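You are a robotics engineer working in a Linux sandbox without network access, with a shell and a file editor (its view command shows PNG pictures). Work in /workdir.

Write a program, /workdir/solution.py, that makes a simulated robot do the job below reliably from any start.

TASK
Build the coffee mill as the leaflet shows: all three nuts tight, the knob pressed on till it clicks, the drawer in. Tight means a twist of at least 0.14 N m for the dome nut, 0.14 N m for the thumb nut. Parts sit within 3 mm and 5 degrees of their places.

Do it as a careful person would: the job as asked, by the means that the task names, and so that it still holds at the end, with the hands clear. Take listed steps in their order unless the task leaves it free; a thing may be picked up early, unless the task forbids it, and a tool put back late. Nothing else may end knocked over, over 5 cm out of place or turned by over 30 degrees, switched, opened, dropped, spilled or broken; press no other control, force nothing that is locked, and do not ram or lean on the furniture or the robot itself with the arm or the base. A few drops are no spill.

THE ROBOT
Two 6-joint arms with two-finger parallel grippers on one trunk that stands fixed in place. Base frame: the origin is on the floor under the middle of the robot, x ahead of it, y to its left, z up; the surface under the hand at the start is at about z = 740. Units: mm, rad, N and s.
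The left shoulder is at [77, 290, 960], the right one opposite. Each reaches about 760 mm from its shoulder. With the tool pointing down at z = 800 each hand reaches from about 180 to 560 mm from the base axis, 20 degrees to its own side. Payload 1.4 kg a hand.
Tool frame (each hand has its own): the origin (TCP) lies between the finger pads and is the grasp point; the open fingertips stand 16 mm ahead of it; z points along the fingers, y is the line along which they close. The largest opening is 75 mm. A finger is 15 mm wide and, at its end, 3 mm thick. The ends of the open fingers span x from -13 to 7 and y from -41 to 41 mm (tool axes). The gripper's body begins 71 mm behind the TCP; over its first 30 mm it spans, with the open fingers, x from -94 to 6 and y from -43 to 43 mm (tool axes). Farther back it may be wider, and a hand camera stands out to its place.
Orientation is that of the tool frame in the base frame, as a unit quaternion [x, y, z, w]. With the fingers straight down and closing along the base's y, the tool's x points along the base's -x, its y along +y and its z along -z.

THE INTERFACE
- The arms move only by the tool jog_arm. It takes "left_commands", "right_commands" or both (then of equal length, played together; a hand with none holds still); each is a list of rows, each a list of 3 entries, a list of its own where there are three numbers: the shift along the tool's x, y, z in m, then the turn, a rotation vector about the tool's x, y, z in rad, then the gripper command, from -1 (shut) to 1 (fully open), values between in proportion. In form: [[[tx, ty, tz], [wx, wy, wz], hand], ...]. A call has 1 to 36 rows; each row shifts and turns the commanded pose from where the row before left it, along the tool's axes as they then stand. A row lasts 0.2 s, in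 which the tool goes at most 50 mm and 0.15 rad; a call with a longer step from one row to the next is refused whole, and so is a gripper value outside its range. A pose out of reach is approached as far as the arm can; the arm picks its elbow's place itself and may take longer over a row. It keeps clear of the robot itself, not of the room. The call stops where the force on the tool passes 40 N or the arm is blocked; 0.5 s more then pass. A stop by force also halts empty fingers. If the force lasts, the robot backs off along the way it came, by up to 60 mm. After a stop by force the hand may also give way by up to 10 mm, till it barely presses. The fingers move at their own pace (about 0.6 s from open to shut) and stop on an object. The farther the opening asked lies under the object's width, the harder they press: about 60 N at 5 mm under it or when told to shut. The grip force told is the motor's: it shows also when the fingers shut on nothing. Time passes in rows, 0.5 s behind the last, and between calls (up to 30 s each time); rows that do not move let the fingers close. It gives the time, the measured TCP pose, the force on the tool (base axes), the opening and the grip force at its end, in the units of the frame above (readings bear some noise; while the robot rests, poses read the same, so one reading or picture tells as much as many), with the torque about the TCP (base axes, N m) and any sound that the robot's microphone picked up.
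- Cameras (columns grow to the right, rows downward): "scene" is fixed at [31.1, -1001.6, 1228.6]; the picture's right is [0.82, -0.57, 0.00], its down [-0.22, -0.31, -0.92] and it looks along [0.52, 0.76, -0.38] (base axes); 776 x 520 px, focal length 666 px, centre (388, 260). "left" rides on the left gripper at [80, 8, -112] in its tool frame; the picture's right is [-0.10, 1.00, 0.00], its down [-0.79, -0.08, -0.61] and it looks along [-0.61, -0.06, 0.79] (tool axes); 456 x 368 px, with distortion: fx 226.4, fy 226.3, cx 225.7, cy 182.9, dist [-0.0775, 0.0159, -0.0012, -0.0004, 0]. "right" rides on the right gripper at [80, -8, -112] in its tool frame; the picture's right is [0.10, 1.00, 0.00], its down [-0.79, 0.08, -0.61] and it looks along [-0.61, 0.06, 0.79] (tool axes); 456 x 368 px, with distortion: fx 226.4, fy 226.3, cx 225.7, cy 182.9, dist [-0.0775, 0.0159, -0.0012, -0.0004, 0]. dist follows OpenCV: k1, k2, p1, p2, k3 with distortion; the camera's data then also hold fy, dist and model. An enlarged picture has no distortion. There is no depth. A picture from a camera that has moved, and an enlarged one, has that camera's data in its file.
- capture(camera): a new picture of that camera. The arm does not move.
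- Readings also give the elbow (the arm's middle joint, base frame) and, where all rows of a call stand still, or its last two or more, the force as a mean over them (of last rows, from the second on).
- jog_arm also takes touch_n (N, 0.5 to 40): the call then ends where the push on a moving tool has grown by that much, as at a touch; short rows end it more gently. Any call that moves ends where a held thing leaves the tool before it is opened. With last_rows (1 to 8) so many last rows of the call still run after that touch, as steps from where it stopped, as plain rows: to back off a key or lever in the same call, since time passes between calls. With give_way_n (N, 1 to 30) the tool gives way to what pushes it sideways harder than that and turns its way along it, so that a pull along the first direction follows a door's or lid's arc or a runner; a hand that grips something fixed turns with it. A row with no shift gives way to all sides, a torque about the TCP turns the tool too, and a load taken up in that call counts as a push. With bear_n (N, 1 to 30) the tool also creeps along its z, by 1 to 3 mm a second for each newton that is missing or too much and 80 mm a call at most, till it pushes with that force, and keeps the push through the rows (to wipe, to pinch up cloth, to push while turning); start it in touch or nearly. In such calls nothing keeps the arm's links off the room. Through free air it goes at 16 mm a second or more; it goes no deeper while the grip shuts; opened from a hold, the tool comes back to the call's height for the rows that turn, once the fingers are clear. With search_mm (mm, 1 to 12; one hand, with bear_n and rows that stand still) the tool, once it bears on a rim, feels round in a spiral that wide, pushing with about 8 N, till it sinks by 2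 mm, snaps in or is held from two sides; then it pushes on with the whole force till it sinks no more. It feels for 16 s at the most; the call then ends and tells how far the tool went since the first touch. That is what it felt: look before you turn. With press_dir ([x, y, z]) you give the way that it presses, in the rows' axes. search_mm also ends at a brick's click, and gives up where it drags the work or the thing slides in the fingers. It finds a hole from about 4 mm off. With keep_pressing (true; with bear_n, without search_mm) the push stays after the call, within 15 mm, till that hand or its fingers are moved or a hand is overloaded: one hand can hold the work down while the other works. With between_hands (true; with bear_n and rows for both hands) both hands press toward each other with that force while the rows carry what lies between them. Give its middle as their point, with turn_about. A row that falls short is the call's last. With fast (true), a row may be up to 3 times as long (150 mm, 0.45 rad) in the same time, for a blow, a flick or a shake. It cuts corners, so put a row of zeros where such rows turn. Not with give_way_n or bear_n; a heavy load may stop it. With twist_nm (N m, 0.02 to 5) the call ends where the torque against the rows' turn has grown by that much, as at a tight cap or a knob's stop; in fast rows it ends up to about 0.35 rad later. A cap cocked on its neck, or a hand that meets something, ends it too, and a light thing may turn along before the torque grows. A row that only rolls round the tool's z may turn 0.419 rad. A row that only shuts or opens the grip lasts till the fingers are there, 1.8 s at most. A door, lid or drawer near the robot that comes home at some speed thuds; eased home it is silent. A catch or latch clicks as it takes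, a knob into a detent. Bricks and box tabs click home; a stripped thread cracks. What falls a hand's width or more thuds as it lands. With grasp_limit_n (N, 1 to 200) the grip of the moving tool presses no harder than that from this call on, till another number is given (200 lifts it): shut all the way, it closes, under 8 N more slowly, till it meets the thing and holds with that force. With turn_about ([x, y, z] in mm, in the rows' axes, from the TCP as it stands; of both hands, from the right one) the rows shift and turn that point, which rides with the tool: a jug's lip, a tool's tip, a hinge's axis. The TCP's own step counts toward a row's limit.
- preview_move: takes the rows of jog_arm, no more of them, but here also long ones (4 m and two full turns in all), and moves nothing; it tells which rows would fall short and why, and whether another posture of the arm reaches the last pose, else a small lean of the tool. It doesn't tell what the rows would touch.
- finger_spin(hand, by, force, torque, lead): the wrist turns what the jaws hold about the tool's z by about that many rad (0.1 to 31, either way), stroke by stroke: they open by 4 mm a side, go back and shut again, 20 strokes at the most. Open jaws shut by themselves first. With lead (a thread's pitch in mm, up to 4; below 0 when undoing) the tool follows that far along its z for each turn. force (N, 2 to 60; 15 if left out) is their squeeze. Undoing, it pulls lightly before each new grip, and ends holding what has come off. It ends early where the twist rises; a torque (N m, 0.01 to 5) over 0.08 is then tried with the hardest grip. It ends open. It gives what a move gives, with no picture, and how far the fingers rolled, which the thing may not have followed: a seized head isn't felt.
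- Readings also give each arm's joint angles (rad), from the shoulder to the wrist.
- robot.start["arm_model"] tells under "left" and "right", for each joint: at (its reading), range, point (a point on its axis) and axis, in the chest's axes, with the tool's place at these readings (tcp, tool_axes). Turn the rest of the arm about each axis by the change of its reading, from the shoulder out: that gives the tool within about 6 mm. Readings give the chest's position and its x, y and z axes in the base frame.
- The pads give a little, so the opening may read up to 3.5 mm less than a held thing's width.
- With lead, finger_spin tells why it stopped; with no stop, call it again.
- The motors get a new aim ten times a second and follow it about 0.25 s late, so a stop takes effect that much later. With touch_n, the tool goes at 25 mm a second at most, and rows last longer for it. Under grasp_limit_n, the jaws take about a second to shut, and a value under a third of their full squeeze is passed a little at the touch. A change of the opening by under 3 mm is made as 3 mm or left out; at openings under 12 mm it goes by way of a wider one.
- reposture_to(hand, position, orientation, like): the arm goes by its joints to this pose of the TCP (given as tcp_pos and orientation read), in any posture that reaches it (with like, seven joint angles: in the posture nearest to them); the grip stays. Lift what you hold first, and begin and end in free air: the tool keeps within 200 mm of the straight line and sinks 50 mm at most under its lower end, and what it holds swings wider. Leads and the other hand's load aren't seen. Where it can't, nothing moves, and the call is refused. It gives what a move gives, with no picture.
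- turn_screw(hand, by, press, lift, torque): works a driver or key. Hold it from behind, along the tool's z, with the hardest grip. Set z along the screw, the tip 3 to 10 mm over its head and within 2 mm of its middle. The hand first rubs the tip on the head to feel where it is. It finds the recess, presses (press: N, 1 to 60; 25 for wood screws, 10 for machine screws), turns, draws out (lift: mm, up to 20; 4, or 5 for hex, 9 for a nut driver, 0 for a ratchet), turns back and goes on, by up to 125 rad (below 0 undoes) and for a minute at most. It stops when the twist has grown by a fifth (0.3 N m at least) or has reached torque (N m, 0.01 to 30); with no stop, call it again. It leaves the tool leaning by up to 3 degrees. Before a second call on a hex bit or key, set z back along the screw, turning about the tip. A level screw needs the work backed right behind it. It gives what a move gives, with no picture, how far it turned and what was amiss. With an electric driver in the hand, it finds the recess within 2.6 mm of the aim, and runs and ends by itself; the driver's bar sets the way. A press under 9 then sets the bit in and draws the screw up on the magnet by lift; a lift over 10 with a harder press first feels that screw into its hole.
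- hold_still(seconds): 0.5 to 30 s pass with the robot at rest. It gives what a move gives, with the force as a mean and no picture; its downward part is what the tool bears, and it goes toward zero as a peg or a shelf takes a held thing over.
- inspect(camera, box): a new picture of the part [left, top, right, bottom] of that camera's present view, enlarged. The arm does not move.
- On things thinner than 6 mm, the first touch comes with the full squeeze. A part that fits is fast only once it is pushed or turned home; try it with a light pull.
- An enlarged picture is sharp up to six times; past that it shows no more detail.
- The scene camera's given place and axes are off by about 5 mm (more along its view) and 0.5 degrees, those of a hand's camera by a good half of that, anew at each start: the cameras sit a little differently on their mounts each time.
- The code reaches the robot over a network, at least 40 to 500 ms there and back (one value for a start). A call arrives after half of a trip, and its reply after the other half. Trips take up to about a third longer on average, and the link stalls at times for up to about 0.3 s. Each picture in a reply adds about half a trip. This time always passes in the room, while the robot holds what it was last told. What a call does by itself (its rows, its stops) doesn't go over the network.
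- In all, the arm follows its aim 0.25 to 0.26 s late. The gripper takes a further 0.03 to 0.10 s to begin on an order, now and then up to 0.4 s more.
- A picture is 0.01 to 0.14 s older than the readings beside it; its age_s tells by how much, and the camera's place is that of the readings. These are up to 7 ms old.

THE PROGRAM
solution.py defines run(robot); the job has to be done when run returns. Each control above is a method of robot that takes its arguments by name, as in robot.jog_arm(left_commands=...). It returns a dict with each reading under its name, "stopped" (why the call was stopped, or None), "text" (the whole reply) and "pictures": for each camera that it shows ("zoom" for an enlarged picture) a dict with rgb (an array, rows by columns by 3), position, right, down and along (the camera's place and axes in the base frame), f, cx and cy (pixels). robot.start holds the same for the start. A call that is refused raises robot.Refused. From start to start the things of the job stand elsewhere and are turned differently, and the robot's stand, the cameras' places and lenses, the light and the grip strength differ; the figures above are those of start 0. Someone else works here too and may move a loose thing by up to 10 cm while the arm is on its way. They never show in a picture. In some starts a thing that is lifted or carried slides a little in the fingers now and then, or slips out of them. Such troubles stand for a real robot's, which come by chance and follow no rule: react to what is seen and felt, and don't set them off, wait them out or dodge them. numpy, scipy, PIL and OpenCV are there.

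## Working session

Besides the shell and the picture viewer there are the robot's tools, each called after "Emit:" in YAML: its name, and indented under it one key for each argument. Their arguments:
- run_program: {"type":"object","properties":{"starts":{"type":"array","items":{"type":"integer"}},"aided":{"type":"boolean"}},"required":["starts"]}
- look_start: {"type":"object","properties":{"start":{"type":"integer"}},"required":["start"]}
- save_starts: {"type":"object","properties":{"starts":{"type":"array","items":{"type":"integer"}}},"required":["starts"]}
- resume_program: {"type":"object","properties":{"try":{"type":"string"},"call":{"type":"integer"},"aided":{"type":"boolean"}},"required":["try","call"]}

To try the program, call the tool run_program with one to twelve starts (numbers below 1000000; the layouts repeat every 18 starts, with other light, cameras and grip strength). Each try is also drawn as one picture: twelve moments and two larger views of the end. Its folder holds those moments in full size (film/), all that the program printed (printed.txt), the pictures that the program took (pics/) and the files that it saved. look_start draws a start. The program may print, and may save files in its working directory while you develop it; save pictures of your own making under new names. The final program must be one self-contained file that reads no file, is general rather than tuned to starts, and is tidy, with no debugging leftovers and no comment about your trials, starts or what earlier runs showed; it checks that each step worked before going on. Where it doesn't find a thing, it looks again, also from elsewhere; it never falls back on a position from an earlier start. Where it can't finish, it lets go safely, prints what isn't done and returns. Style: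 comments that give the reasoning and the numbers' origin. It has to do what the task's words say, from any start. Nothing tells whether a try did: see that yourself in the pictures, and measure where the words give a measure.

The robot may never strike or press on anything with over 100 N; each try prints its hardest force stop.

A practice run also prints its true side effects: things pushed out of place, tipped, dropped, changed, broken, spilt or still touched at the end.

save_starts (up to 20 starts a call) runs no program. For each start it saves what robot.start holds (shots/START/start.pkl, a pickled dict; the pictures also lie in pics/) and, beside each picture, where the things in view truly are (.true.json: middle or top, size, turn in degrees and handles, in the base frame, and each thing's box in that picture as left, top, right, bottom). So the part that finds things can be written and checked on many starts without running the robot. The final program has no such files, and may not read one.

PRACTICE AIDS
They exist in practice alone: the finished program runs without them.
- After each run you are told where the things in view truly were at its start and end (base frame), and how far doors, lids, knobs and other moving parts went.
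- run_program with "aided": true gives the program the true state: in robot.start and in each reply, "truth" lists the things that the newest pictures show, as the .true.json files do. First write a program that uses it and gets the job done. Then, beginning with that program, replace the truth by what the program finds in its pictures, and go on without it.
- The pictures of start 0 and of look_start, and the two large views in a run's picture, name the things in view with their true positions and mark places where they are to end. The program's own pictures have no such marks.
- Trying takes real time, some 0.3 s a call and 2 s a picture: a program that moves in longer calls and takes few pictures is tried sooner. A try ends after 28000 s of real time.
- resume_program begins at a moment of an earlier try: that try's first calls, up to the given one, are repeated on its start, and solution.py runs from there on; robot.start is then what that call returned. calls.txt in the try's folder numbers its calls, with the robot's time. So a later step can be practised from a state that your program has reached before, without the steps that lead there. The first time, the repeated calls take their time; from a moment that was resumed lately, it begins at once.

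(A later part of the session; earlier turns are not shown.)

```bash
cd /workdir; cat src/10_geometry.py src/20_camera.py
```

```text
from functools import lru_cache
from itertools import combinations, groupby, product

import cv2
import numpy as np
from scipy.linalg import block_diag
from scipy.optimize import linear_sum_assignment
from scipy.spatial import ConvexHull
from scipy.spatial.transform import Rotation

TABLE = 740.0                       # height of the table top, from the task
EX, EY, EZ = np.eye(3)


class Trouble(Exception):
    """A step did not work out."""


# ---------------------------------------------------------------------------------------------
# Geometry. Poses are 4 x 4 matrices in mm; a small change of pose is (shift, rotation vector).
# ---------------------------------------------------------------------------------------------

def rot(vector):
    return cv2.Rodrigues(np.asarray(vector, float))[0]


def rotvec(R):
    sine = np.array([R[2, 1] - R[1, 2], R[0, 2] - R[2, 0], R[1, 0] - R[0, 1]]) / 2
    size, cosine = norm(sine), (np.trace(R) - 1) / 2
    if cosine < -0.9:               # the sine says little about the axis near half a turn
        return Rotation.from_matrix(R).as_rotvec()
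    return sine * (np.arctan2(size, cosine) / size) if size > 1e-9 else sine


def norm(v):
    return np.linalg.norm(v, axis=-1)


def unit(v):
    return v / np.maximum(norm(v), 1e-9)[..., None]


def wrap(angle, period=2 * np.pi):
    return (angle + period / 2) % period - period / 2


def pose(place=(0, 0, 0), R=np.eye(3)):
    T = np.eye(4)
    T[:3, :3], T[:3, 3] = R, place
    return T


def upright(x, y, z=TABLE, yaw=0.0):
    return pose((x, y, z), rot(EZ * yaw))


def inv(T):
    return pose(-T[:3, 3] @ T[:3, :3], T[:3, :3].T)


def apply(T, points):
    return np.asarray(points, float) @ T[:3, :3].T + T[:3, 3]


def shifted(T, shift):
    return pose(T[:3, 3] + shift, T[:3, :3])


def nudged(T, change):
    """T after a shift and a turn about its own origin, both in the outer axes."""
    return pose(T[:3, 3] + change[:3], rot(change[3:]) @ T[:3, :3])


def change_between(A, B):
    return np.r_[B[:3, 3] - A[:3, 3], rotvec(B[:3, :3] @ A[:3, :3].T)]


def yaw_of(T):
    return np.arctan2(T[1, 0], T[0, 0])


def tilt_of(T):
    return np.arccos(np.clip(T[2, 2], -1, 1))


def heading(angle):
    return np.array([np.cos(angle), np.sin(angle), 0.0])


def hand_axes(yaw, lean=0.0):
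    """Fingers down, leaning out towards the heading yaw, with the camera behind them."""
    return rot(EZ * yaw) @ rot(-EY * lean) @ np.diag([-1.0, 1.0, -1.0])


def lever(axes, pivots, point):
    """Change of a pose at the point (6 x n) for a unit turn about each of the axes."""
    return np.vstack([np.cross(axes, point - pivots).T, np.transpose(axes)])


def slopes(function, steps):
    """Value and Jacobian of a function of a small change, by finite differences."""
    value = function(np.zeros(len(steps)))
    return value, np.stack([(function(d) - value) / d.sum() for d in np.diag(steps)], -1)


POSE_STEPS = np.array([1e-2] * 3 + [1e-4] * 3)


# ---------------------------------------------------------------------------------------------
# Pictures, and the table's grain as the frame of reference
# ---------------------------------------------------------------------------------------------

class View:
    """A picture and the pose T of the camera that took it."""

    def __init__(self, picture):
        self.rgb = np.ascontiguousarray(picture["rgb"], np.uint8)
        self.size = np.array(self.rgb.shape[1::-1])
        axes = np.array([picture["right"], picture["down"], picture["along"]]).T
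        self.given = pose(picture["position"], Rotation.from_matrix(axes).as_matrix())
        self.T = self.given
        self.f = np.array([picture["f"], picture.get("fy", picture["f"])])
        self.centre = np.array([picture["cx"], picture["cy"]]) - 0.5    # pixel centres at 0, 1, ...
        self.dist = picture.get("dist")
        self.blind = np.zeros(self.rgb.shape[:2], bool)                 # covered by the hand
        self.cache = {}

    @property
    def eye(self):
        return self.T[:3, 3]

    def project(self, points, T=None):
        T = self.T if T is None else T
        local = (points - T[:3, 3]) @ T[:3, :3]
        flat = np.clip(local[..., :2] / np.maximum(local[..., 2:], 1e-3), -1.7, 1.7)
        if self.dist is not None:
            k1, k2, p1, p2, k3 = self.dist
            x, y = flat[..., 0], flat[..., 1]
            r2 = x * x + y * y
            gain = 1 + r2 * (k1 + r2 * (k2 + r2 * k3)) + 2 * (p1 * y + p2 * x)
            flat = np.stack([x * gain + p2 * r2, y * gain + p1 * r2], -1)
        return flat * self.f + self.centre

    def rays(self, pixels, T=None):
        flat = (np.asarray(pixels, float) - self.centre) / self.f
        if self.dist is not None:
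            flat = cv2.undistortPoints(flat.reshape(-1, 1, 2), np.eye(3),
                                       np.array(self.dist, float)).reshape(flat.shape)
        T = self.T if T is None else T
        return np.concatenate([flat, np.ones_like(flat[..., :1])], -1) @ T[:3, :3].T

    def on_level(self, pixels, z=TABLE, T=None):
        T = self.T if T is None else T
        rays = self.rays(pixels, T)
        return T[:3, 3] + rays * (z - T[2, 3]) / np.minimum(rays[..., 2:], -1e-3)

    def shows(self, pixels, margin=2):
        inside = np.all((pixels >= margin) & (pixels <= self.size - 1 - margin), -1)
        index = np.clip(pixels, 0, self.size - 1).astype(int)
        return inside & ~self.blind[index[..., 1], index[..., 0]]

    def scale_at(self, point):
        """Pixels per mm."""
        return self.f[0] / max((point - self.eye) @ self.T[:3, 2], 1.0)

    def blurred(self, sigma):
        sigma = round(sigma, 1)
        if sigma not in self.cache:
            self.cache[sigma] = cv2.GaussianBlur(self.rgb.astype(np.float32), (0, 0), sigma)
        return self.cache[sigma]


def sample(image, pixels):
    """Bilinear lookup at an array of pixels (..., 2)."""
    flat = np.asarray(pixels, np.float32).reshape(-1, 2)
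    count = len(flat)
    flat = np.resize(flat, (count // 1024 + 1, 1024, 2))      # remap wants a map under 32768 wide
    values = cv2.remap(image, flat, None, cv2.INTER_LINEAR, borderMode=cv2.BORDER_REPLICATE)
    return values.reshape(-1, *image.shape[2:])[:count].reshape(*np.shape(pixels)[:-1],
                                                                *image.shape[2:])


class TableMap:
    """The speckled table top seen from above.

    The arm's readings are off by degrees, but a hand picture laid onto this map gives its camera's
    true pose to a fraction of a millimetre, since some hundred patches of grain match."""

    CELL = 1.5                      # mm; the speckles are 5 to 10 mm across
    CORNER = np.array([120.0, -750.0])
    SHAPE = (600, 1000)             # a little more than both arms can reach
    PATCH = 14                      # half a patch, in cells

    def __init__(self):
        self.grain = np.zeros(self.SHAPE, np.float32)
        self.image = np.zeros((*self.SHAPE, 3), np.float32)
        self.coarse = self.points(np.moveaxis(np.mgrid[:self.SHAPE[0]:5, :self.SHAPE[1]:5], 0, -1))

    def points(self, cells):
        return np.insert(self.CORNER + np.asarray(cells) * self.CELL, 2, TABLE, axis=-1)

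    def cells(self, points):
        index = np.rint((np.asarray(points)[..., :2] - self.CORNER) / self.CELL).astype(int)
        index = np.clip(index, 0, np.array(self.SHAPE) - 1)
        return index[..., 0], index[..., 1]

    def spread(self, coarse):
        return cv2.warpAffine(coarse.astype(np.float32), np.array([[5.0, 0, 0], [0, 5.0, 0]]),
                              self.SHAPE[::-1], borderMode=cv2.BORDER_REPLICATE)

    def lay(self, view):
        """The picture as it falls on the table's plane, and how many pixels a cell gets."""
        pixels = self.spread(view.project(self.coarse))
        seen = cv2.remap((~view.blind).astype(np.uint8), pixels, None, cv2.INTER_NEAREST)
        # Along the line of sight the picture is foreshortened, and that limits its worth.
        finest = view.f[0] * self.CELL * (view.eye[2] - TABLE) / norm(self.coarse - view.eye) ** 2
        return cv2.remap(view.blurred(0.6), pixels, None, cv2.INTER_LINEAR), seen * self.spread(finest)

    def grain_of(self, view):
        """Speckles of the grey, not too dark areas, brought to an even contrast; and their worth."""
        image, worth = self.lay(view)
        red, green, blue = cv2.split(cv2.GaussianBlur(image, (0, 0), 1.5))
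        high = np.maximum(np.maximum(red, green), blue)
        low = np.minimum(np.minimum(red, green), blue)
        grey = (worth > 0.3) & (high - low < 0.25 * high) & (high > 45)
        grey = cv2.erode(grey.astype(np.float32), np.ones((5, 5), np.uint8))

        def mean(values, sigma):
            return (cv2.GaussianBlur(values * grey, (0, 0), sigma)
                    / (cv2.GaussianBlur(grey, (0, 0), sigma) + 1e-4))

        light = np.log(cv2.cvtColor(image, cv2.COLOR_RGB2GRAY) + 5)
        detail = mean(light, 1.0) - mean(light, 4.0)
        detail /= np.sqrt(mean(detail ** 2, 8.0)) + 0.004
        return np.clip(detail, -2, 2) * grey, np.minimum(worth, 1.2) * grey

    def blend(self, views):
        """The views' common grain, with the finer views counting for more."""
        total, weight = 0, 1e-3
        for view in views:
            grain, worth = self.grain_of(view)
            total, weight = total + grain * worth ** 2, weight + worth ** 2
        return total / weight

    def match(self, grain, other, search):
        """Places in one grain, and the same places in the other, up to search mm away."""
        half, search = self.PATCH, int(search / self.CELL) + 1
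        span = half + search
        filled = cv2.blur(((grain != 0) & (other != 0)).astype(np.float32), (2 * half, 2 * half))
        spots, shifts = [], []
        for i, j in np.argwhere(filled[span:-span:half, span:-span:half] > 0.8) * half + span:
            scores = cv2.matchTemplate(other[i - span:i + span, j - span:j + span],
                                       grain[i - half:i + half, j - half:j + half],
                                       cv2.TM_CCOEFF_NORMED)
            _, best, _, (b, a) = cv2.minMaxLoc(scores)
            if best > 0.55 and 0 < a < 2 * search and 0 < b < 2 * search:
                low, high = scores[[a - 1, a], [b, b - 1]], scores[[a + 1, a], [b, b + 1]]
                fine = (low - high) / (2 * (low + high - 2 * best) - 1e-9)  # a parabola's peak
                # Along a straight edge, such as a floor board's, the match is undecided.
                if scores[max(a - 4, 0):a + 5:8, max(b - 4, 0):b + 5:4].max() < best - 0.15:
                    spots.append([i - 0.5, j - 0.5])
                    shifts.append(np.array([a, b]) + fine - search)
        spots = np.reshape(spots, (-1, 2))
        return self.points(spots), self.points(spots + np.reshape(shifts, (-1, 2)))

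    def locate(self, view, doubt):
        """Move the camera, now off by up to doubt mm on the table, to its true pose.

        Gives the pose's covariance, or None (and leaves the pose) if too little table matches."""
        guess = view.T
        prior = np.diag(1 / np.square([doubt / 2] * 3 + [doubt / 400] * 3))
        search = doubt
        for _ in range(4):
            seeming, points = self.match(self.grain_of(view)[0], self.grain, search)
            if len(points) < 12:
                break
            pixels, before = view.project(seeming), view.project(points)
            for tolerance in (search / 2, search / 4, 1.0, 0.5, 0.3, 0.3):
                miss, J = slopes(lambda d: view.project(points, nudged(view.T, d)) - pixels,
                                 POSE_STEPS)
                H, pull = normal_equations(miss, J, tolerance)
                view.T = nudged(view.T, -np.linalg.solve(
                    H + prior, pull + prior @ change_between(guess, view.T)))
            if np.sum(norm(miss) < 0.7) >= 15 and np.median(norm(pixels - before)) < 3:
                return np.linalg.inv(H + prior)
            search = max(search / 3, 5)
        view.T = guess
        return None


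def normal_equations(miss, J, tolerance):
    """For matches that miss by so many pixels; those beyond the tolerance count less and less."""
    # Overlapping patches share their noise: count each as good to 0.3 px only.
    weight = 1 / (1 + (norm(miss) / tolerance) ** 2) ** 2 / 0.3 ** 2
    return np.einsum("n,nai,naj->ij", weight, J, J), np.einsum("n,nai,na->i", weight, J, miss)
```

```bash
cd /workdir; cat src/25_shapes.py src/26_parts.py
```

```text
# ---------------------------------------------------------------------------------------------
# Shapes, and fitting them to pictures
# ---------------------------------------------------------------------------------------------

def circle(radius, z, at=(0, 0)):
    angles = np.linspace(0, 2 * np.pi, 41 if radius > 5 else 21)
    return np.c_[at[0] + radius * np.cos(angles), at[1] + radius * np.sin(angles), 0 * angles + z]


def turned(*profile, at=(0, 0)):
    """Corners of a round body from the (radius, height) pairs of its profile."""
    return np.vstack([circle(radius, z, at)[1:] for radius, z in profile])


def rod(radius, low, high, at=(0, 0)):
    return turned((radius, low), (radius, high), at=at)


def block(xs, ys, zs):
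    """Corners of a box; a single number stands for the span from minus to plus that much."""
    spans = [span if np.ndim(span) else (-span, span) for span in (xs, ys, zs)]
    return np.stack(np.meshgrid(*spans), -1).reshape(-1, 3).astype(float)


def rectangle(xs, ys, zs):
    """The closed outline of a box that is flat along one axis, given there as [position]."""
    return block(xs, ys, zs)[[0, 1, 3, 2, 0]]


class Shape:
    """A union of convex solids, each given by its paint and corners, with lines on the surface."""

    def __init__(self, *solids, lines=()):
        self.paints = [paint for paint, _ in solids]
        self.solids = [corners for _, corners in solids]
        self.corners = np.vstack(self.solids)
        self.middle = (self.corners.min(0) + self.corners.max(0)) / 2
        self.radius = norm(self.corners - self.middle).max()
        planes, ends, sides = [], [], []
        for corners in self.solids:
            hull = ConvexHull(corners)
            planes.append(np.unique(hull.equations.round(4), axis=0))
            face, opposite = np.nonzero(hull.neighbors > np.arange(len(hull.neighbors))[:, None])
            ends.append(corners[hull.simplices[face[:, None], (opposite[:, None] + [1, 2]) % 3]])
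            sides.append(hull.equations[np.c_[face, hull.neighbors[face, opposite]], :3])
        for line in lines:
            ends.append(np.stack([line[:-1], line[1:]], 1))
            sides.append(0 * ends[-1])
        self.planes = np.vstack(planes).astype(np.float32)
        self.firsts = np.cumsum([0] + [len(p) for p in planes[:-1]])
        ends, sides = np.vstack(ends), np.vstack(sides)
        flatness = np.sum(sides[:, 0] * sides[:, 1], -1)
        real = flatness < 0.9999
        self.ends, self.sides, self.sharp = ends[real], sides[real], flatness[real] < 0.75

    def heights(self, T, points):
        """Of the points over each face's plane."""
        local = apply(inv(T), points).astype(np.float32)
        return local @ self.planes[:, :3].T + self.planes[:, 3]

    def distance(self, T, points):
        """From each point to the surface; negative inside, and a little low near corners."""
        return np.maximum.reduceat(self.heights(T, points), self.firsts, -1).min(-1)

    def hides(self, T, points, eye, skin=0.25):
        """Whether the line from each point to the eye runs deeper than skin through a solid."""
        near, far = self.heights(T, points) + skin, self.heights(T, eye) + skin
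        crossing = near / np.where(near == far, 1e-6, near - far)
        enters = np.maximum.reduceat(np.where(near > far, crossing, 0), self.firsts, -1)
        leaves = np.minimum.reduceat(np.where(near <= far, crossing, 1), self.firsts, -1)
        return np.any(np.minimum(leaves, 1) > np.maximum(enters, 0), -1)

    def outline(self, T, view, blockers=(), count=400):
        """Evenly spread points on the visible edges, and the edges' directions, in own axes."""
        facing = np.einsum("nsi,ni->ns", self.sides, apply(inv(T), view.eye) - self.ends[:, 0]) >= 0
        ends = self.ends[(facing[:, 0] != facing[:, 1]) | (self.sharp & facing[:, 0])]
        pixels = view.project(apply(T, ends))
        lengths = np.minimum(norm(pixels[:, 1] - pixels[:, 0]), 1000) + 1e-6
        run = np.cumsum(lengths)
        at = np.linspace(0, run[-1], int(min(run[-1] / 2, count)) + 2)[1:-1]
        edge = np.searchsorted(run, at)
        along = ends[edge, 1] - ends[edge, 0]
        points = ends[edge, 1] - along * ((run[edge] - at) / lengths[edge])[:, None]
        world = apply(T, points)
        seen = view.shows(view.project(world), 3)
        for shape, where, skin in [(self, T, 0.25)] + [(*blocker, -0.7) for blocker in blockers]:
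            seen[seen] = ~shape.hides(where, world[seen], view.eye, skin)
        return points[seen], unit(along[seen])

    def draw(self, image, T, view, values=None):
        """Fill the solids into an image of the view, the far ones first."""
        solids = [apply(T, corners) for corners in self.solids]
        for k in np.argsort([-norm(corners.mean(0) - view.eye) for corners in solids]):
            hull = cv2.convexHull(np.rint(view.project(solids[k]) * 8).astype(np.int32))
            cv2.fillConvexPoly(image, hull, 1 if values is None else int(values[k]), shift=3)
        return image


def edges_near(view, pixels, normals, reach):
    """The offset along each normal of the likeliest edge within reach px, and its strength."""
    step = max(reach / 8, 0.7)
    offsets = np.arange(-9, 10) * step
    light = np.log(sample(view.blurred(0.7 * 2 ** round(np.log2(step / 0.7))),
                          pixels[:, None] + offsets[:, None] * normals[:, None]) + 15)
    slope = norm(light[:, 2:] - light[:, :-2]) / np.sqrt(3)
    low, mid, high = slope[:, :-2], slope[:, 1:-1], slope[:, 2:]
    offsets = offsets[2:-2] + step * (low - high) / np.minimum(2 * (low + high - 2 * mid), -1e-6)
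    strength = np.where((mid >= low) & (mid > high), mid ** 2 / (mid ** 2 + 0.08 ** 2), 0)
    best = np.argmax(np.sqrt(mid) * strength * np.exp(-1.5 * (offsets / reach) ** 2), 1)
    rows = np.arange(len(best))
    return np.clip(offsets[rows, best], -9 * step, 9 * step), strength[rows, best]


def fit(shape, T, views, freedom, reach, blockers=()):
    """Move a shape from T until its edges lie on those in the pictures, up to reach mm away.

    The columns of freedom are the changes of pose that are likely (one standard deviation).
    Gives the pose, and the share of the visible outline that the pictures bear out."""
    start, x = T, np.zeros(freedom.shape[1])
    middle = apply(T, shape.middle)
    scales = [view.scale_at(middle) for view in views]
    rounds = int(np.log(max(reach * max(scales) / 2.5, 1)) / np.log(1.5)) + 3
    for k in range(rounds):
        if k % 3 == 0:
            outlines = [shape.outline(T, view, blockers) for view in views]
        H, pull, borne = np.eye(len(x)), -x, []
        for view, scale, (points, along) in zip(views, scales, outlines):
            if len(points) < 8:
                continue
            world = apply(T, points)
            pixels = view.project(world)
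            normals = unit(view.project(world + 0.1 * along @ T[:3, :3].T) - pixels) @ QUARTER_TURN
            span = max(reach * scale / 1.5 ** k, 2.5)
            offsets, strength = edges_near(view, pixels, normals, span)
            push = np.stack([np.sum((view.project(world + 0.1 * e) - pixels) * normals, -1) / 0.1
                             for e in np.eye(3)], -1)
            J = np.c_[push, np.cross(world - T[:3, 3], push)] @ freedom
            weight, step = strength, np.zeros(len(x))
            for _ in range(4):      # neighbouring points err alike, so each counts for little
                gain = J.T * weight / (span / 2) ** 2
                step = np.linalg.solve(np.eye(len(x)) + gain @ J, gain @ offsets - x)
                weight = strength / (1 + ((offsets - J @ step) / (span / 4)) ** 2)
            H, pull = H + gain @ J, pull + gain @ offsets
            borne.append(strength * (np.abs(offsets) < max(1.0, 0.4 * scale)))
        if not borne:
            return start, 0.0
        x = x + np.linalg.solve(H, pull)
        T = nudged(start, freedom @ x)
    return T, np.concatenate(borne).mean()


QUARTER_TURN = np.array([[0.0, 1.0], [-1.0, 0.0]])


# ---------------------------------------------------------------------------------------------
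# The mill's parts and the gripper. All sizes were measured in enlarged pictures, in mm. A part's
# origin is at its foot and on its axis, and its z points up as in the finished mill.
# ---------------------------------------------------------------------------------------------

TOP = 88.0                          # of the box; its drawer opens towards -y
STUDS = [(54.5, 54.5), (-54.5, -54.5)]
EARS = [(77, 0), (-77, 0)]          # the holes in the hopper's arms
PIN = (85, 0)                       # on the crank, for the knob
FORWARD = rot(EX * np.pi / 2).T     # lays a turned body along -y

SHAPES = {
    "box": Shape(("brown", block(75, 75, (4, 13))), ("brown", block(71, 71, (13, 78))),
                 ("brown", block(74, 74, (78, TOP))),
                 *[("steel", rod(3, TOP, 104, at)) for at in STUDS],
                 lines=[circle(20.3, TOP), rectangle(51, [-71], (13.1, 54.5))]),
    "spindle": Shape(("dark", rod(3, 0, 7.2)), ("dark", turned((14.7, 7.2), (7, 31.3))),
                     ("steel", rod(4.9, 31.3, 120.6)), ("steel", rod(4.3, 120.6, 128.5)),
                     ("steel", rod(2.8, 128.5, 134.5))),
    "ring burr": Shape(("dark", rod(19.2, 0, 20.8)), ("dark", rod(27, 20.8, 23.8)),
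                       ("dark", turned((19.6, 23.8), (19.6, 31.5), (18.6, 33))),
                       lines=[circle(16, 33)]),
    "hopper": Shape(("red", rod(26, 4, 14)), ("red", turned((26, 14), (42.6, 36), (42.6, 44.6))),
                    ("red", rod(10.1, 40, 63)), ("red", block(70, 10, (2, 7))),
                    *[("red", rod(11.8, 0, 7.3, at)) for at in EARS],
                    lines=[circle(39.6, 44.6), circle(5.5, 63),
                           *[circle(3.7, 7.3, at) for at in EARS]]),
    "thumb nut": Shape(("brass", rod(10.9, 0.8, 11)), lines=[circle(10.5, 12), circle(3.4, 12)]),
    "lid": Shape(("brass", rod(44.1, 0, 1.7)), ("brass", rod(15.5, 5.7, 16)),
                 lines=[circle(10.6, 16)]),
    "sleeve": Shape(("black", rod(8.9, 0, 12)), lines=[circle(5.8, 11.8)]),
    "setting ring": Shape(("steel", rod(17.2, 0.7, 7.3)), lines=[circle(16.6, 8), circle(5.65, 7.3)]),
    "crank": Shape(("black", block(10.9, 10.9, (0, 7.8))), ("black", block((10.9, 77), 6, (1, 7.2))),
                   ("black", rod(10.6, 0, 8.2, PIN)), ("steel", rod(2.9, 8.2, 24, PIN)),
                   lines=[rectangle(3.9, 3.9, [7.8])]),
    "dome nut": Shape(("steel", rod(10.9, 0.8, 9.6)), ("steel", turned((9, 11), (6.6, 16), (1, 18)))),
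    "knob": Shape(("wood", rod(9.1, 0, 18)),
                  ("wood", turned((9.1, 18), (15, 23), (15, 33.5), (13, 36.5), (6.5, 39)))),
    "drawer": Shape(("wood", block(48, (0, 116), (0, 34))), ("brown", block(55.5, (-8, 0), (0, 41))),
                    ("steel", rod(8.7, 18, 28.5, (0, 20)) @ FORWARD),
                    ("steel", rod(3.5, 8, 18, (0, 20)) @ FORWARD),
                    lines=[rectangle(44, (4, 112), [34])]),
    "stand": Shape(("wood", rod(28, 0, 12)), lines=[circle(4, 12)]),
}

TIP = 16.0                          # the fingertips stand so far ahead of the TCP


@lru_cache(maxsize=None)
def gripper(opening):
    """The hand in its tool frame. The fingers are triangles that widen away from the camera."""
    inner = opening / 2
    levels = [block((back, 6), (inner, inner + thick), [z]) for back, thick, z in
              [(-6, 3, TIP), (-31, 8, -12), (-58, 15, -33), (-96, 21, -47), (-96, 24, -71)]]
    fingers = [np.vstack(levels[k:k + 2]) * [1, side, 1] for k in range(4) for side in (1, -1)]
    return Shape(*[("black", corners) for corners in fingers + [
        block((-96, 7), 46, (-95, -60)), block((-78, -10), 34, (-210, -95))]])


def fingertips(opening):
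    """The fingers' ends exactly as the hand camera sees them; only their outer edges count."""
    end = np.vstack([block(5.75, (0.05, 2.9), [15.5]), block((-27.5, 5.75), [0.05], [-12.5]),
                     [[5.75, 7.9, -12.5], [-27.5, 5.9, -12.5]]]) + [0, opening / 2, 0]
    shape = Shape(("black", end), ("black", end * [1, -1, 1]))
    real = np.any(shape.ends[..., 2] > 0, 1)
    shape.ends, shape.sides, shape.sharp = shape.ends[real], shape.sides[real], ~real[real]
    return shape
```

```bash
cd /workdir; cat src/30_arm.py src/40_eyes.py
```

```text
# ---------------------------------------------------------------------------------------------
# The arms
# ---------------------------------------------------------------------------------------------

class Chain:
    """An arm's kinematics as the robot tells them: a turning base, three joints that bend in one
    plane, a wrist that swings sideways, and the roll."""

    JOINTS = [0, 1, 3, 4, 5, 6]     # the third of the seven listed joints is locked

    def __init__(self, start, side):
        model = start["arm_model"][side]
        chest = np.array(start["chest position"])
        self.zero = np.array(model["at"])[self.JOINTS]
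        self.low, self.high = np.array(model["range"])[self.JOINTS].T
        self.pivots = np.array(model["point"])[self.JOINTS] + chest
        self.axes = unit(np.array(model["axis"])[self.JOINTS])
        self.tool = pose(model["tcp"] + chest,
                         Rotation.from_matrix(np.transpose(model["tool_axes"])).as_matrix())
        self.twists = np.zeros((6, 4, 4))
        self.twists[:, :3, :3] = np.cross(np.eye(3), self.axes[:, None])
        self.twists[:, :3, 3] = np.cross(self.pivots, self.axes)
        self.base = self.pivots[0]
        self.sense = np.sign(self.axes[0, 2])       # which way the base joint counts
        along = np.linalg.lstsq(np.c_[self.axes[5], -self.axes[4]],
                                self.pivots[4] - self.pivots[5], rcond=None)[0][0]
        self.wrist = apply(inv(self.tool), self.pivots[5] + along * self.axes[5])  # last two meet
        self.shoulder = np.array([norm((self.pivots[1] - self.base)[:2]), self.pivots[1, 2]])
        self.lengths = norm(np.diff([*self.pivots[1:4], apply(self.tool, self.wrist)], axis=0))
        self.origin = np.zeros(6)
        self.origin = self.zero - self.solve(self.tool)

    def links(self, q):
        """How the base and each link have moved (7 poses), for one set of angles or an array."""
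        angles = (q - self.zero)[..., None, None]
        steps = (np.eye(4) + np.sin(angles) * self.twists
                 + (1 - np.cos(angles)) * (self.twists @ self.twists))
        links = [np.broadcast_to(np.eye(4), steps[..., 0, :, :].shape)]
        for j in range(6):
            links.append(links[-1] @ steps[..., j, :, :])
        return np.stack(links, -3)

    def frames(self, q):
        """The tool's pose, and each joint's axis and pivot."""
        links = self.links(q)
        R, t = links[..., :6, :3, :3], links[..., :6, :3, 3]
        return (links[..., 6, :, :] @ self.tool, np.einsum("...ij,...j->...i", R, self.axes),
                np.einsum("...ij,...j->...i", R, self.pivots) + t)

    def forward(self, q):
        return self.links(q)[..., 6, :, :] @ self.tool

    def jacobian(self, q):
        T, axes, pivots = self.frames(q)
        return lever(axes, pivots, T[:3, 3])

    def solve(self, T):
        """Joint angles, elbow up, for a pose or an array of poses; NaN where out of reach."""
        wrist = T[..., :3, :3] @ self.wrist + T[..., :3, 3]
        flat = wrist[..., :2] - self.base[:2]
        yaw = np.arctan2(flat[..., 1], flat[..., 0])
        out = np.stack([np.cos(yaw), np.sin(yaw), 0 * yaw], -1)
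        left = np.cross(EZ, out)
        x, z = T[..., :3, 0], T[..., :3, 2]
        lean = np.arctan2(np.sum(z * out, -1), -z[..., 2])
        swing = np.arcsin(np.clip(np.sum(z * left, -1), -1, 1))
        back = -out * np.cos(lean)[..., None] - EZ * np.sin(lean)[..., None]
        roll = np.arctan2(np.sum(np.cross(back, x) * z, -1), np.sum(back * x, -1))
        upper, fore, last = self.lengths
        r = norm(flat) - self.shoulder[0] - last * np.sin(lean)
        h = wrist[..., 2] - self.shoulder[1] + last * np.cos(lean)
        span = np.hypot(r, h)
        with np.errstate(invalid="ignore"):
            bend = np.arccos((span ** 2 - upper ** 2 - fore ** 2) / (2 * upper * fore))
        stoop = np.arctan2(r, h) - np.arctan2(fore * np.sin(bend), upper + fore * np.cos(bend))
        return self.origin + np.stack([self.sense * yaw, stoop, bend, np.pi - lean - stoop - bend,
                                       -self.sense * swing, self.sense * roll], -1)

    def margin(self, q):
        """How far the joints are from their stops; a stretched elbow counts as a stop."""
        room = np.minimum(q - self.low, self.high - q)
        room[..., 2] -= 0.15
        return np.nan_to_num(room.min(-1), nan=-1.0)


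class Drift:
    """Learns how the hand's true pose differs from its readings: a Gaussian process over joint
    offsets, sag, backlash and a crooked base, with a smooth rest. The sizes of these terms were
    measured with the hand cameras."""

    OFFSETS = np.array([0.003, 0.01, 0.003, 0.04, 0.03, 0.04])      # rad
    SAG = np.array([0, 0.0016, 0, 0.025, 0.026, 0])                 # rad per N m of a 1 kg hand
    BACKLASH = np.array([0.0023, 0.0008, 0, 0.0002, 0.0003, 0.0012])
    REST = np.diag(np.square([0.35] * 3 + [0.001] * 3))
    NOISE = np.diag(np.square([0.2] * 3 + [0.0007] * 3))

    def __init__(self, chain):
        self.chain = chain
        self.samples = []
        self.weights = None

    def features(self, q, slack):
        """The usual error of the tool's pose, and its change for one sigma of each unknown."""
        T, axes, pivots = self.chain.frames(q)
        tcp = T[:3, 3]
        J = lever(axes, pivots, tcp)
        torques = np.sum(axes * np.cross(apply(T, (-40, 0, -120)) - pivots, -9.81e-3 * EZ), -1)
        usual = torques * self.SAG - slack * self.BACKLASH
        return J @ usual, np.hstack([
            J * self.OFFSETS, J * torques * self.SAG / 3, J * slack * (self.BACKLASH / 4 + 0.0003),
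            np.eye(6)[:, :3] * [10, 2.5, 2.5], lever(np.eye(3), pivots[0], tcp) * [0.004, 0.017, 0.008],
            lever(T[:3, :3].T, tcp, tcp) * 0.004, np.vstack([T[:3, :3], np.zeros((3, 3))]) * 0.4])

    def nearness(self, a, b):
        return np.exp(-np.sum((a[:, None] - b[None]) ** 2, -1) / (2 * 0.35 ** 2))

    def covariance(self, qs, features):
        stacked = np.vstack(features)
        return (stacked @ stacked.T + np.kron(self.nearness(qs, qs), self.REST)
                + np.kron(np.eye(len(qs)), self.NOISE))

    def learn(self, q, slack, error, covariance):
        usual, features = self.features(q, slack)
        self.samples.append((q, features, error - usual, covariance))
        if len(self.samples) > 50:          # keep the wide-ranging first ones and the latest
            del self.samples[12]
        qs, features, errors, covariances = zip(*self.samples)
        self.qs = np.array(qs)
        gains = np.linalg.solve(self.covariance(self.qs, features) + block_diag(*covariances),
                                np.concatenate(errors))
        self.weights = np.vstack(features).T @ gains
        self.rests = gains.reshape(-1, 6) @ self.REST

    def error(self, q, slack):
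        usual, features = self.features(q, slack)
        if self.weights is None:
            return usual
        return usual + features @ self.weights + self.nearness(q[None], self.qs)[0] @ self.rests


class Arm:
    """One arm, moved to true poses in spite of its soft joints.

    Each joint sticks until its command is a friction band ahead of it. So commands are led by that
    band in the direction each joint has to go. The robot takes only relative rows, so the command
    it holds is tracked here, and corrected, like the band, by how far the joints really went."""

    BAND = np.array([0.005, 0.021, 0.018, 0.014, 0.013, 0.015])     # rad, typical lag of each joint
    SCATTER = np.array([0.002, 0.004, 0.004, 0.003, 0.002, 0.002])  # rad, from stick and slip
    OPEN = 75.0

    def __init__(self, robot, side):
        self.robot, self.side = robot, side
        self.chain = Chain(robot.start, side)
        self.drift = Drift(self.chain)
        self.slack = np.zeros(6)        # the side each joint's backlash is on, -1 to 1
        self.opening = self.OPEN        # as commanded, in mm
        self.read(robot.start)
        self.command = self.q.copy()
        self.band = self.BAND.copy()
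        self.doubt = np.array([np.diag([b, b / 4]) ** 2 for b in self.BAND])    # of command, band
        self.mount = inv(self.told) @ View(robot.start["pictures"][side]).given     # of the camera
        self.held = None                # the thing in the fingers
        self.hold = None                # its pose in the tool's frame

    def read(self, reply):
        def value(name):
            return reply[f"{self.side}_{name}"]

        self.reply = reply
        self.q = np.array(value("joint angles"))[Chain.JOINTS]
        told = pose(value("tcp_pos"), Rotation.from_quat(value("orientation")).as_matrix())
        # Angles and pose are both rounded; their mean is a little better than either.
        self.q += np.linalg.solve(self.chain.jacobian(self.q),
                                  change_between(self.chain.forward(self.q), told)) / 2
        self.told = self.chain.forward(self.q)
        self.width = value("grip_width")
        self.force = np.array(value("wrist_force"))

    @property
    def T(self):
        """The tool's true pose."""
        return nudged(self.told, self.drift.error(self.q, self.slack))

    def true_pose(self, q):
        return nudged(self.chain.forward(q), self.drift.error(q, self.slack))

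    def angles(self, T, margin=0.02):
        """The joint readings at which the tool truly stands at T."""
        q = self.chain.solve(T)
        if np.isnan(q).any():
            q = self.chain.solve(shifted(T, 15 * unit(self.chain.pivots[1] - T[:3, 3])))
        for _ in range(3):
            if np.isnan(q).any():
                break
            q = q + np.linalg.solve(self.chain.jacobian(q), change_between(self.true_pose(q), T))
        if self.chain.margin(q) < margin:
            raise Trouble(f"a pose is out of the {self.side} arm's reach")
        return q

    def lost_track(self):
        """After a stop or a call that steers by itself the command is only known to be nearby."""
        self.command = self.q.copy()
        self.doubt[:, 0, 0] = (1.5 * self.BAND) ** 2
        self.doubt[:, 0, 1] = self.doubt[:, 1, 0] = 0

    def rows(self, commands):
        """Rows through the joint commands, split where a step would be over the limits."""
        rows, at, q = [], self.chain.forward(self.command), self.command
        grip = float(np.clip(2 * self.opening / self.OPEN - 1, -1, 1))
        for goal in commands:
            whole = inv(at) @ self.chain.forward(goal)
            count = int(max(norm(whole[:3, 3]) / 45, norm(rotvec(whole[:3, :3])) / 0.135)) + 1
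            for part in np.linspace(q, goal, count + 1)[1:]:
                to = self.chain.forward(part)
                step = inv(at) @ to
                rows.append([(step[:3, 3] / 1000).tolist(), rotvec(step[:3, :3]).tolist(), grip])
                at = to
            q = goal
        return rows

    def play(self, commands, free=True, **options):
        """Command the joints through a list of angles; gives why the robot stopped, or None.

        With free, the arm touches nothing, so its lag tells of the command and the band."""
        commands = np.clip(commands, self.chain.low + 0.002, self.chain.high - 0.002)
        rows, start = self.rows(commands), self.q
        for first in range(0, len(rows), 36):
            self.read(self.robot.jog_arm(**{f"{self.side}_commands": rows[first:first + 36]},
                                         **options))
            if self.reply["stopped"]:
                break
        expected, way = start, np.zeros(6)
        for command in commands:
            step = np.clip(expected, command - self.band, command + self.band) - expected
            expected, way = expected + step, np.where(step != 0, np.sign(step), way)
        moved = self.q - start
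        far = np.abs(commands - start).max(0) > self.band + 0.01
        self.slack = np.where(far, way, np.clip(self.slack + moved / 0.0015, -1, 1))
        if self.reply["stopped"] or "out of reach" in self.reply["text"]:
            self.lost_track()
            return self.reply["stopped"] or "out of reach"
        travel = np.abs(commands[-1] - self.command)
        self.command = commands[-1].copy()
        self.doubt[:, 0, 0] += (0.01 * travel + 0.003 * travel.max()) ** 2 + 0.001 ** 2
        if free:
            self.learn_lag(commands, expected, way, moved)
        return None

    def learn_lag(self, commands, expected, way, moved):
        """A Kalman filter for each joint on its command and its band."""
        for j in range(6):
            sign = way[j] or (np.sign(moved[j]) if abs(moved[j]) > 0.002 else 0)
            if not sign:
                continue
            if not way[j]:          # it slipped although its command seemed inside the band
                expected[j] = sign * ((sign * commands[:, j]).max() - self.band[j])
            h, P = np.array([1.0, -sign]), self.doubt[j]
            gain = P @ h / (h @ P @ h + self.SCATTER[j] ** 2)
            correction = gain * (self.q[j] - expected[j])
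            self.command[j] += correction[0]
            self.band[j] = np.clip(self.band[j] + correction[1], *self.BAND[j] * np.array([0.5, 1.6]))
            self.doubt[j] = P - np.outer(gain, h @ P) + np.diag([0, (self.BAND[j] / 50) ** 2])

    def led(self, path):
        """The commands that drag the joints along a path."""
        path = np.array(path)
        ahead = path[np.minimum(np.arange(len(path)) + 1, len(path) - 1)]
        behind = np.vstack([self.q, self.q, path])[:len(path)]
        return path + self.band * np.clip((ahead - behind) / 0.002, -1, 1)

    def follow(self, path, **options):
        """Go along a path of joint angles, one a row, then ease the joints so they don't creep."""
        commands = self.led(path)
        rest = path[-1] + 0.3 * (commands[-1] - path[-1])
        return self.play([*commands, commands[-1], rest], **options)

    def line_to(self, T, speed):
        """Joint angles along a straight line to T, at a speed in mm/s."""
        start = self.T
        change = change_between(start, T)
        count = int(max(norm(change[:3]), 200 * norm(change[3:])) / (0.2 * speed)) + 1
        return [self.angles(nudged(start, change * (i + 1) / count), 0.0) for i in range(count)]

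    def sweep_to(self, stations, pace=1.0):
        """Joint angles through the stations, gently started and ended."""
        stations = np.array([self.q, *stations])
        fine = np.vstack([self.q] + [np.linspace(a, b, 9)[1:]
                                     for a, b in zip(stations, stations[1:])])
        poses = [self.chain.forward(q) for q in fine]
        changes = np.array([change_between(a, b) for a, b in zip(poses, poses[1:])])
        # In rows, at a little under the 50 mm and 0.15 rad that a row may take.
        cost = np.r_[0, np.cumsum(np.maximum(norm(changes[:, :3]) / 42,
                                             norm(changes[:, 3:]) / 0.125) + 1e-6)] / pace
        count = int(cost[-1]) + 3
        speeds = np.minimum(np.minimum(np.arange(count), np.arange(count)[::-1]) * 0.4 + 0.3, 1)
        at = np.cumsum(speeds) / speeds.sum() * cost[-1]
        return np.transpose([np.interp(at, cost, column) for column in fine.T])

    def settle(self, T, within=0.5, point=(0, 0, 0), tries=6):
        """Bring the tool to T, until the given point of it is within so many mm sideways."""
        for _ in range(tries):
            now = self.T
            miss = apply(T, point) - apply(now, point)
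            if (norm(miss[:2]) < within and abs(miss[2]) < 1 + within
                    and norm(change_between(now, T)[3:]) < 0.01 + 0.004 * within):
                return True
            goal = self.angles(T)
            self.follow([goal])
        return False


# ---------------------------------------------------------------------------------------------
# Looking
# ---------------------------------------------------------------------------------------------

class Eyes:
    """Takes pictures and puts them into the table's frame."""

    def __init__(self, robot):
        self.robot = robot
        self.map = TableMap()
        self.scene = View(robot.start["pictures"]["scene"])

    def enlarged(self, camera, wide, points, margin=0.0, most=6.0):
        """An enlarged picture round the points, from a camera that hasn't moved since wide."""
        pixels = wide.project(np.reshape(points, (-1, 3)))
        middle = (pixels.min(0) + pixels.max(0)) / 2
        size = np.ptp(pixels, axis=0) + 2 * margin * wide.scale_at(np.mean(points, 0))
        half = wide.size * np.clip((size / wide.size).max(), 1 / most, 1) / 2
        middle = np.clip(middle, half, wide.size - half)
        box = [int(round(v)) for v in (*(middle - half), *(middle + half))]
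        view = View(self.robot.inspect(camera=camera, box=box)["pictures"]["zoom"])
        view.T = wide.T @ inv(wide.given) @ view.given
        if wide.blind.any():
            grid = np.stack(np.meshgrid(*(np.arange(0, n + 3, 4) for n in view.size)), -1)
            covered = sample(wide.blind.astype(np.float32),
                             wide.project(view.eye + 100 * view.rays(grid)))
            view.blind = cv2.warpAffine(covered, np.array([[4.0, 0, 0], [0, 4.0, 0]]),
                                        tuple(map(int, view.size))) > 0.5
        return view

    def scene_tiles(self):
        """Enlarged pictures of all of the table that the scene camera sees."""
        area = self.map.coarse[12:100:2, 12:-12:2].reshape(-1, 3)
        pixels = self.scene.project(area)
        inside = self.scene.shows(pixels, 0)
        area, pixels = area[inside], pixels[inside]
        cell = np.floor(3 * (pixels - pixels.min(0)) / (np.ptp(pixels, axis=0) + 1)) @ [1, 3]
        return [self.enlarged("scene", self.scene, area[cell == k], 25, 3.5)
                for k in range(9) if np.sum(cell == k) > 20]

    def capture(self, arm):
        view = View(self.robot.capture(camera=arm.side)["pictures"][arm.side])
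        self.place(view, arm, arm.T)
        return view

    @staticmethod
    def place(view, arm, tool):
        view.T = tool @ arm.mount
        covered = gripper(round(arm.width)).draw(np.zeros(view.blind.shape, np.uint8), tool, view)
        view.blind = cv2.dilate(covered, np.ones((3, 3), np.uint8)) > 0

    def look(self, arm):
        """A picture from the hand, which also refreshes the knowledge of the hand's true pose."""
        view = self.capture(arm)
        covariance = self.map.locate(view, 6)
        if covariance is not None:
            self.teach(arm, view, arm.q, arm.slack, covariance)
        return view

    @staticmethod
    def teach(arm, view, q, slack, covariance):
        tool = view.T @ inv(arm.mount)
        carry = np.hstack([np.eye(6)[:, :3], lever(np.eye(3), view.eye, tool[:3, 3])])
        arm.drift.learn(q, slack, change_between(arm.chain.forward(q), tool),
                        carry @ covariance @ carry.T)

    def find_mount(self, arm):
        """Measure where the camera sits on the hand, by where it sees the open fingers."""
        wide = self.capture(arm)
        wide.T, wide.blind[:] = arm.mount, False
        view = self.enlarged(arm.side, wide, [[0, 45, 10], [0, -45, 10]], 10)
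        T, borne = fit(fingertips(arm.width), np.eye(4), [view], 3 * np.eye(6)[:, :3], 9)
        if borne > 0.75:
            arm.mount = inv(T) @ arm.mount
        return borne > 0.75

    def calibrate(self, tiles, shots):
        """Find the true poses of the scene camera and of the shots (arm, view, angles, slack).

        Every two pictures must agree on the table's grain. That leaves the shift, turn and scale
        of the whole open, and these follow from the arms' readings."""
        views = [self.scene] + [view for _, view, _, _ in shots]
        mounts = [np.eye(4)] + [arm.mount for arm, *_ in shots]
        guesses = [view.T @ inv(mount) for view, mount in zip(views, mounts)]
        doubts = [np.diag(np.square([6.0] * 3 + [0.009] * 3))]     # of the scene camera, as told
        for arm, group in groupby(shots, lambda shot: shot[0]):
            _, _, qs, slacks = zip(*group)
            doubts.append(arm.drift.covariance(
                np.array(qs), [arm.drift.features(*state)[1] for state in zip(qs, slacks)]))
        prior = np.linalg.inv(block_diag(*doubts))
        errors = np.zeros((len(views), 6))

        def camera(k, change=0):
            return nudged(guesses[k], errors[k] + change) @ mounts[k]

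        for search in (60, 8):
            grains = [self.map.blend(tiles)] + [self.map.grain_of(view)[0] for view in views[1:]]
            pairs = []
            for i, j in combinations(range(len(views)), 2):
                in_j, in_i = self.map.match(grains[j], grains[i], search)
                if len(in_i) >= 8:
                    pairs.append((i, j, views[i].project(in_i), views[j].project(in_j)))
            for tolerance in np.geomspace(search, search / 14, 5):
                H, pull = prior.copy(), prior @ errors.ravel()
                for i, j, in_i, in_j in pairs:
                    miss, J = slopes(lambda d: views[j].project(
                        views[i].on_level(in_i, T=camera(i, d[:6])), camera(j, d[6:])) - in_j,
                        np.tile(POSE_STEPS, 2))
                    index = np.r_[6 * i:6 * i + 6, 6 * j:6 * j + 6]
                    square, side = normal_equations(miss, J, tolerance)
                    H[np.ix_(index, index)] += square
                    pull[index] += side
                errors -= np.linalg.solve(H, pull).reshape(-1, 6)
            for k, view in enumerate(views):
                view.T = camera(k)
            for tile in tiles:
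                tile.T = self.scene.T @ inv(self.scene.given) @ tile.given
        self.map.grain = self.map.blend(tiles + views[1:])
        for arm, view, q, slack in shots:
            covariance = self.map.locate(view, 4)
            if covariance is not None:
                self.teach(arm, view, q, slack, covariance)
```

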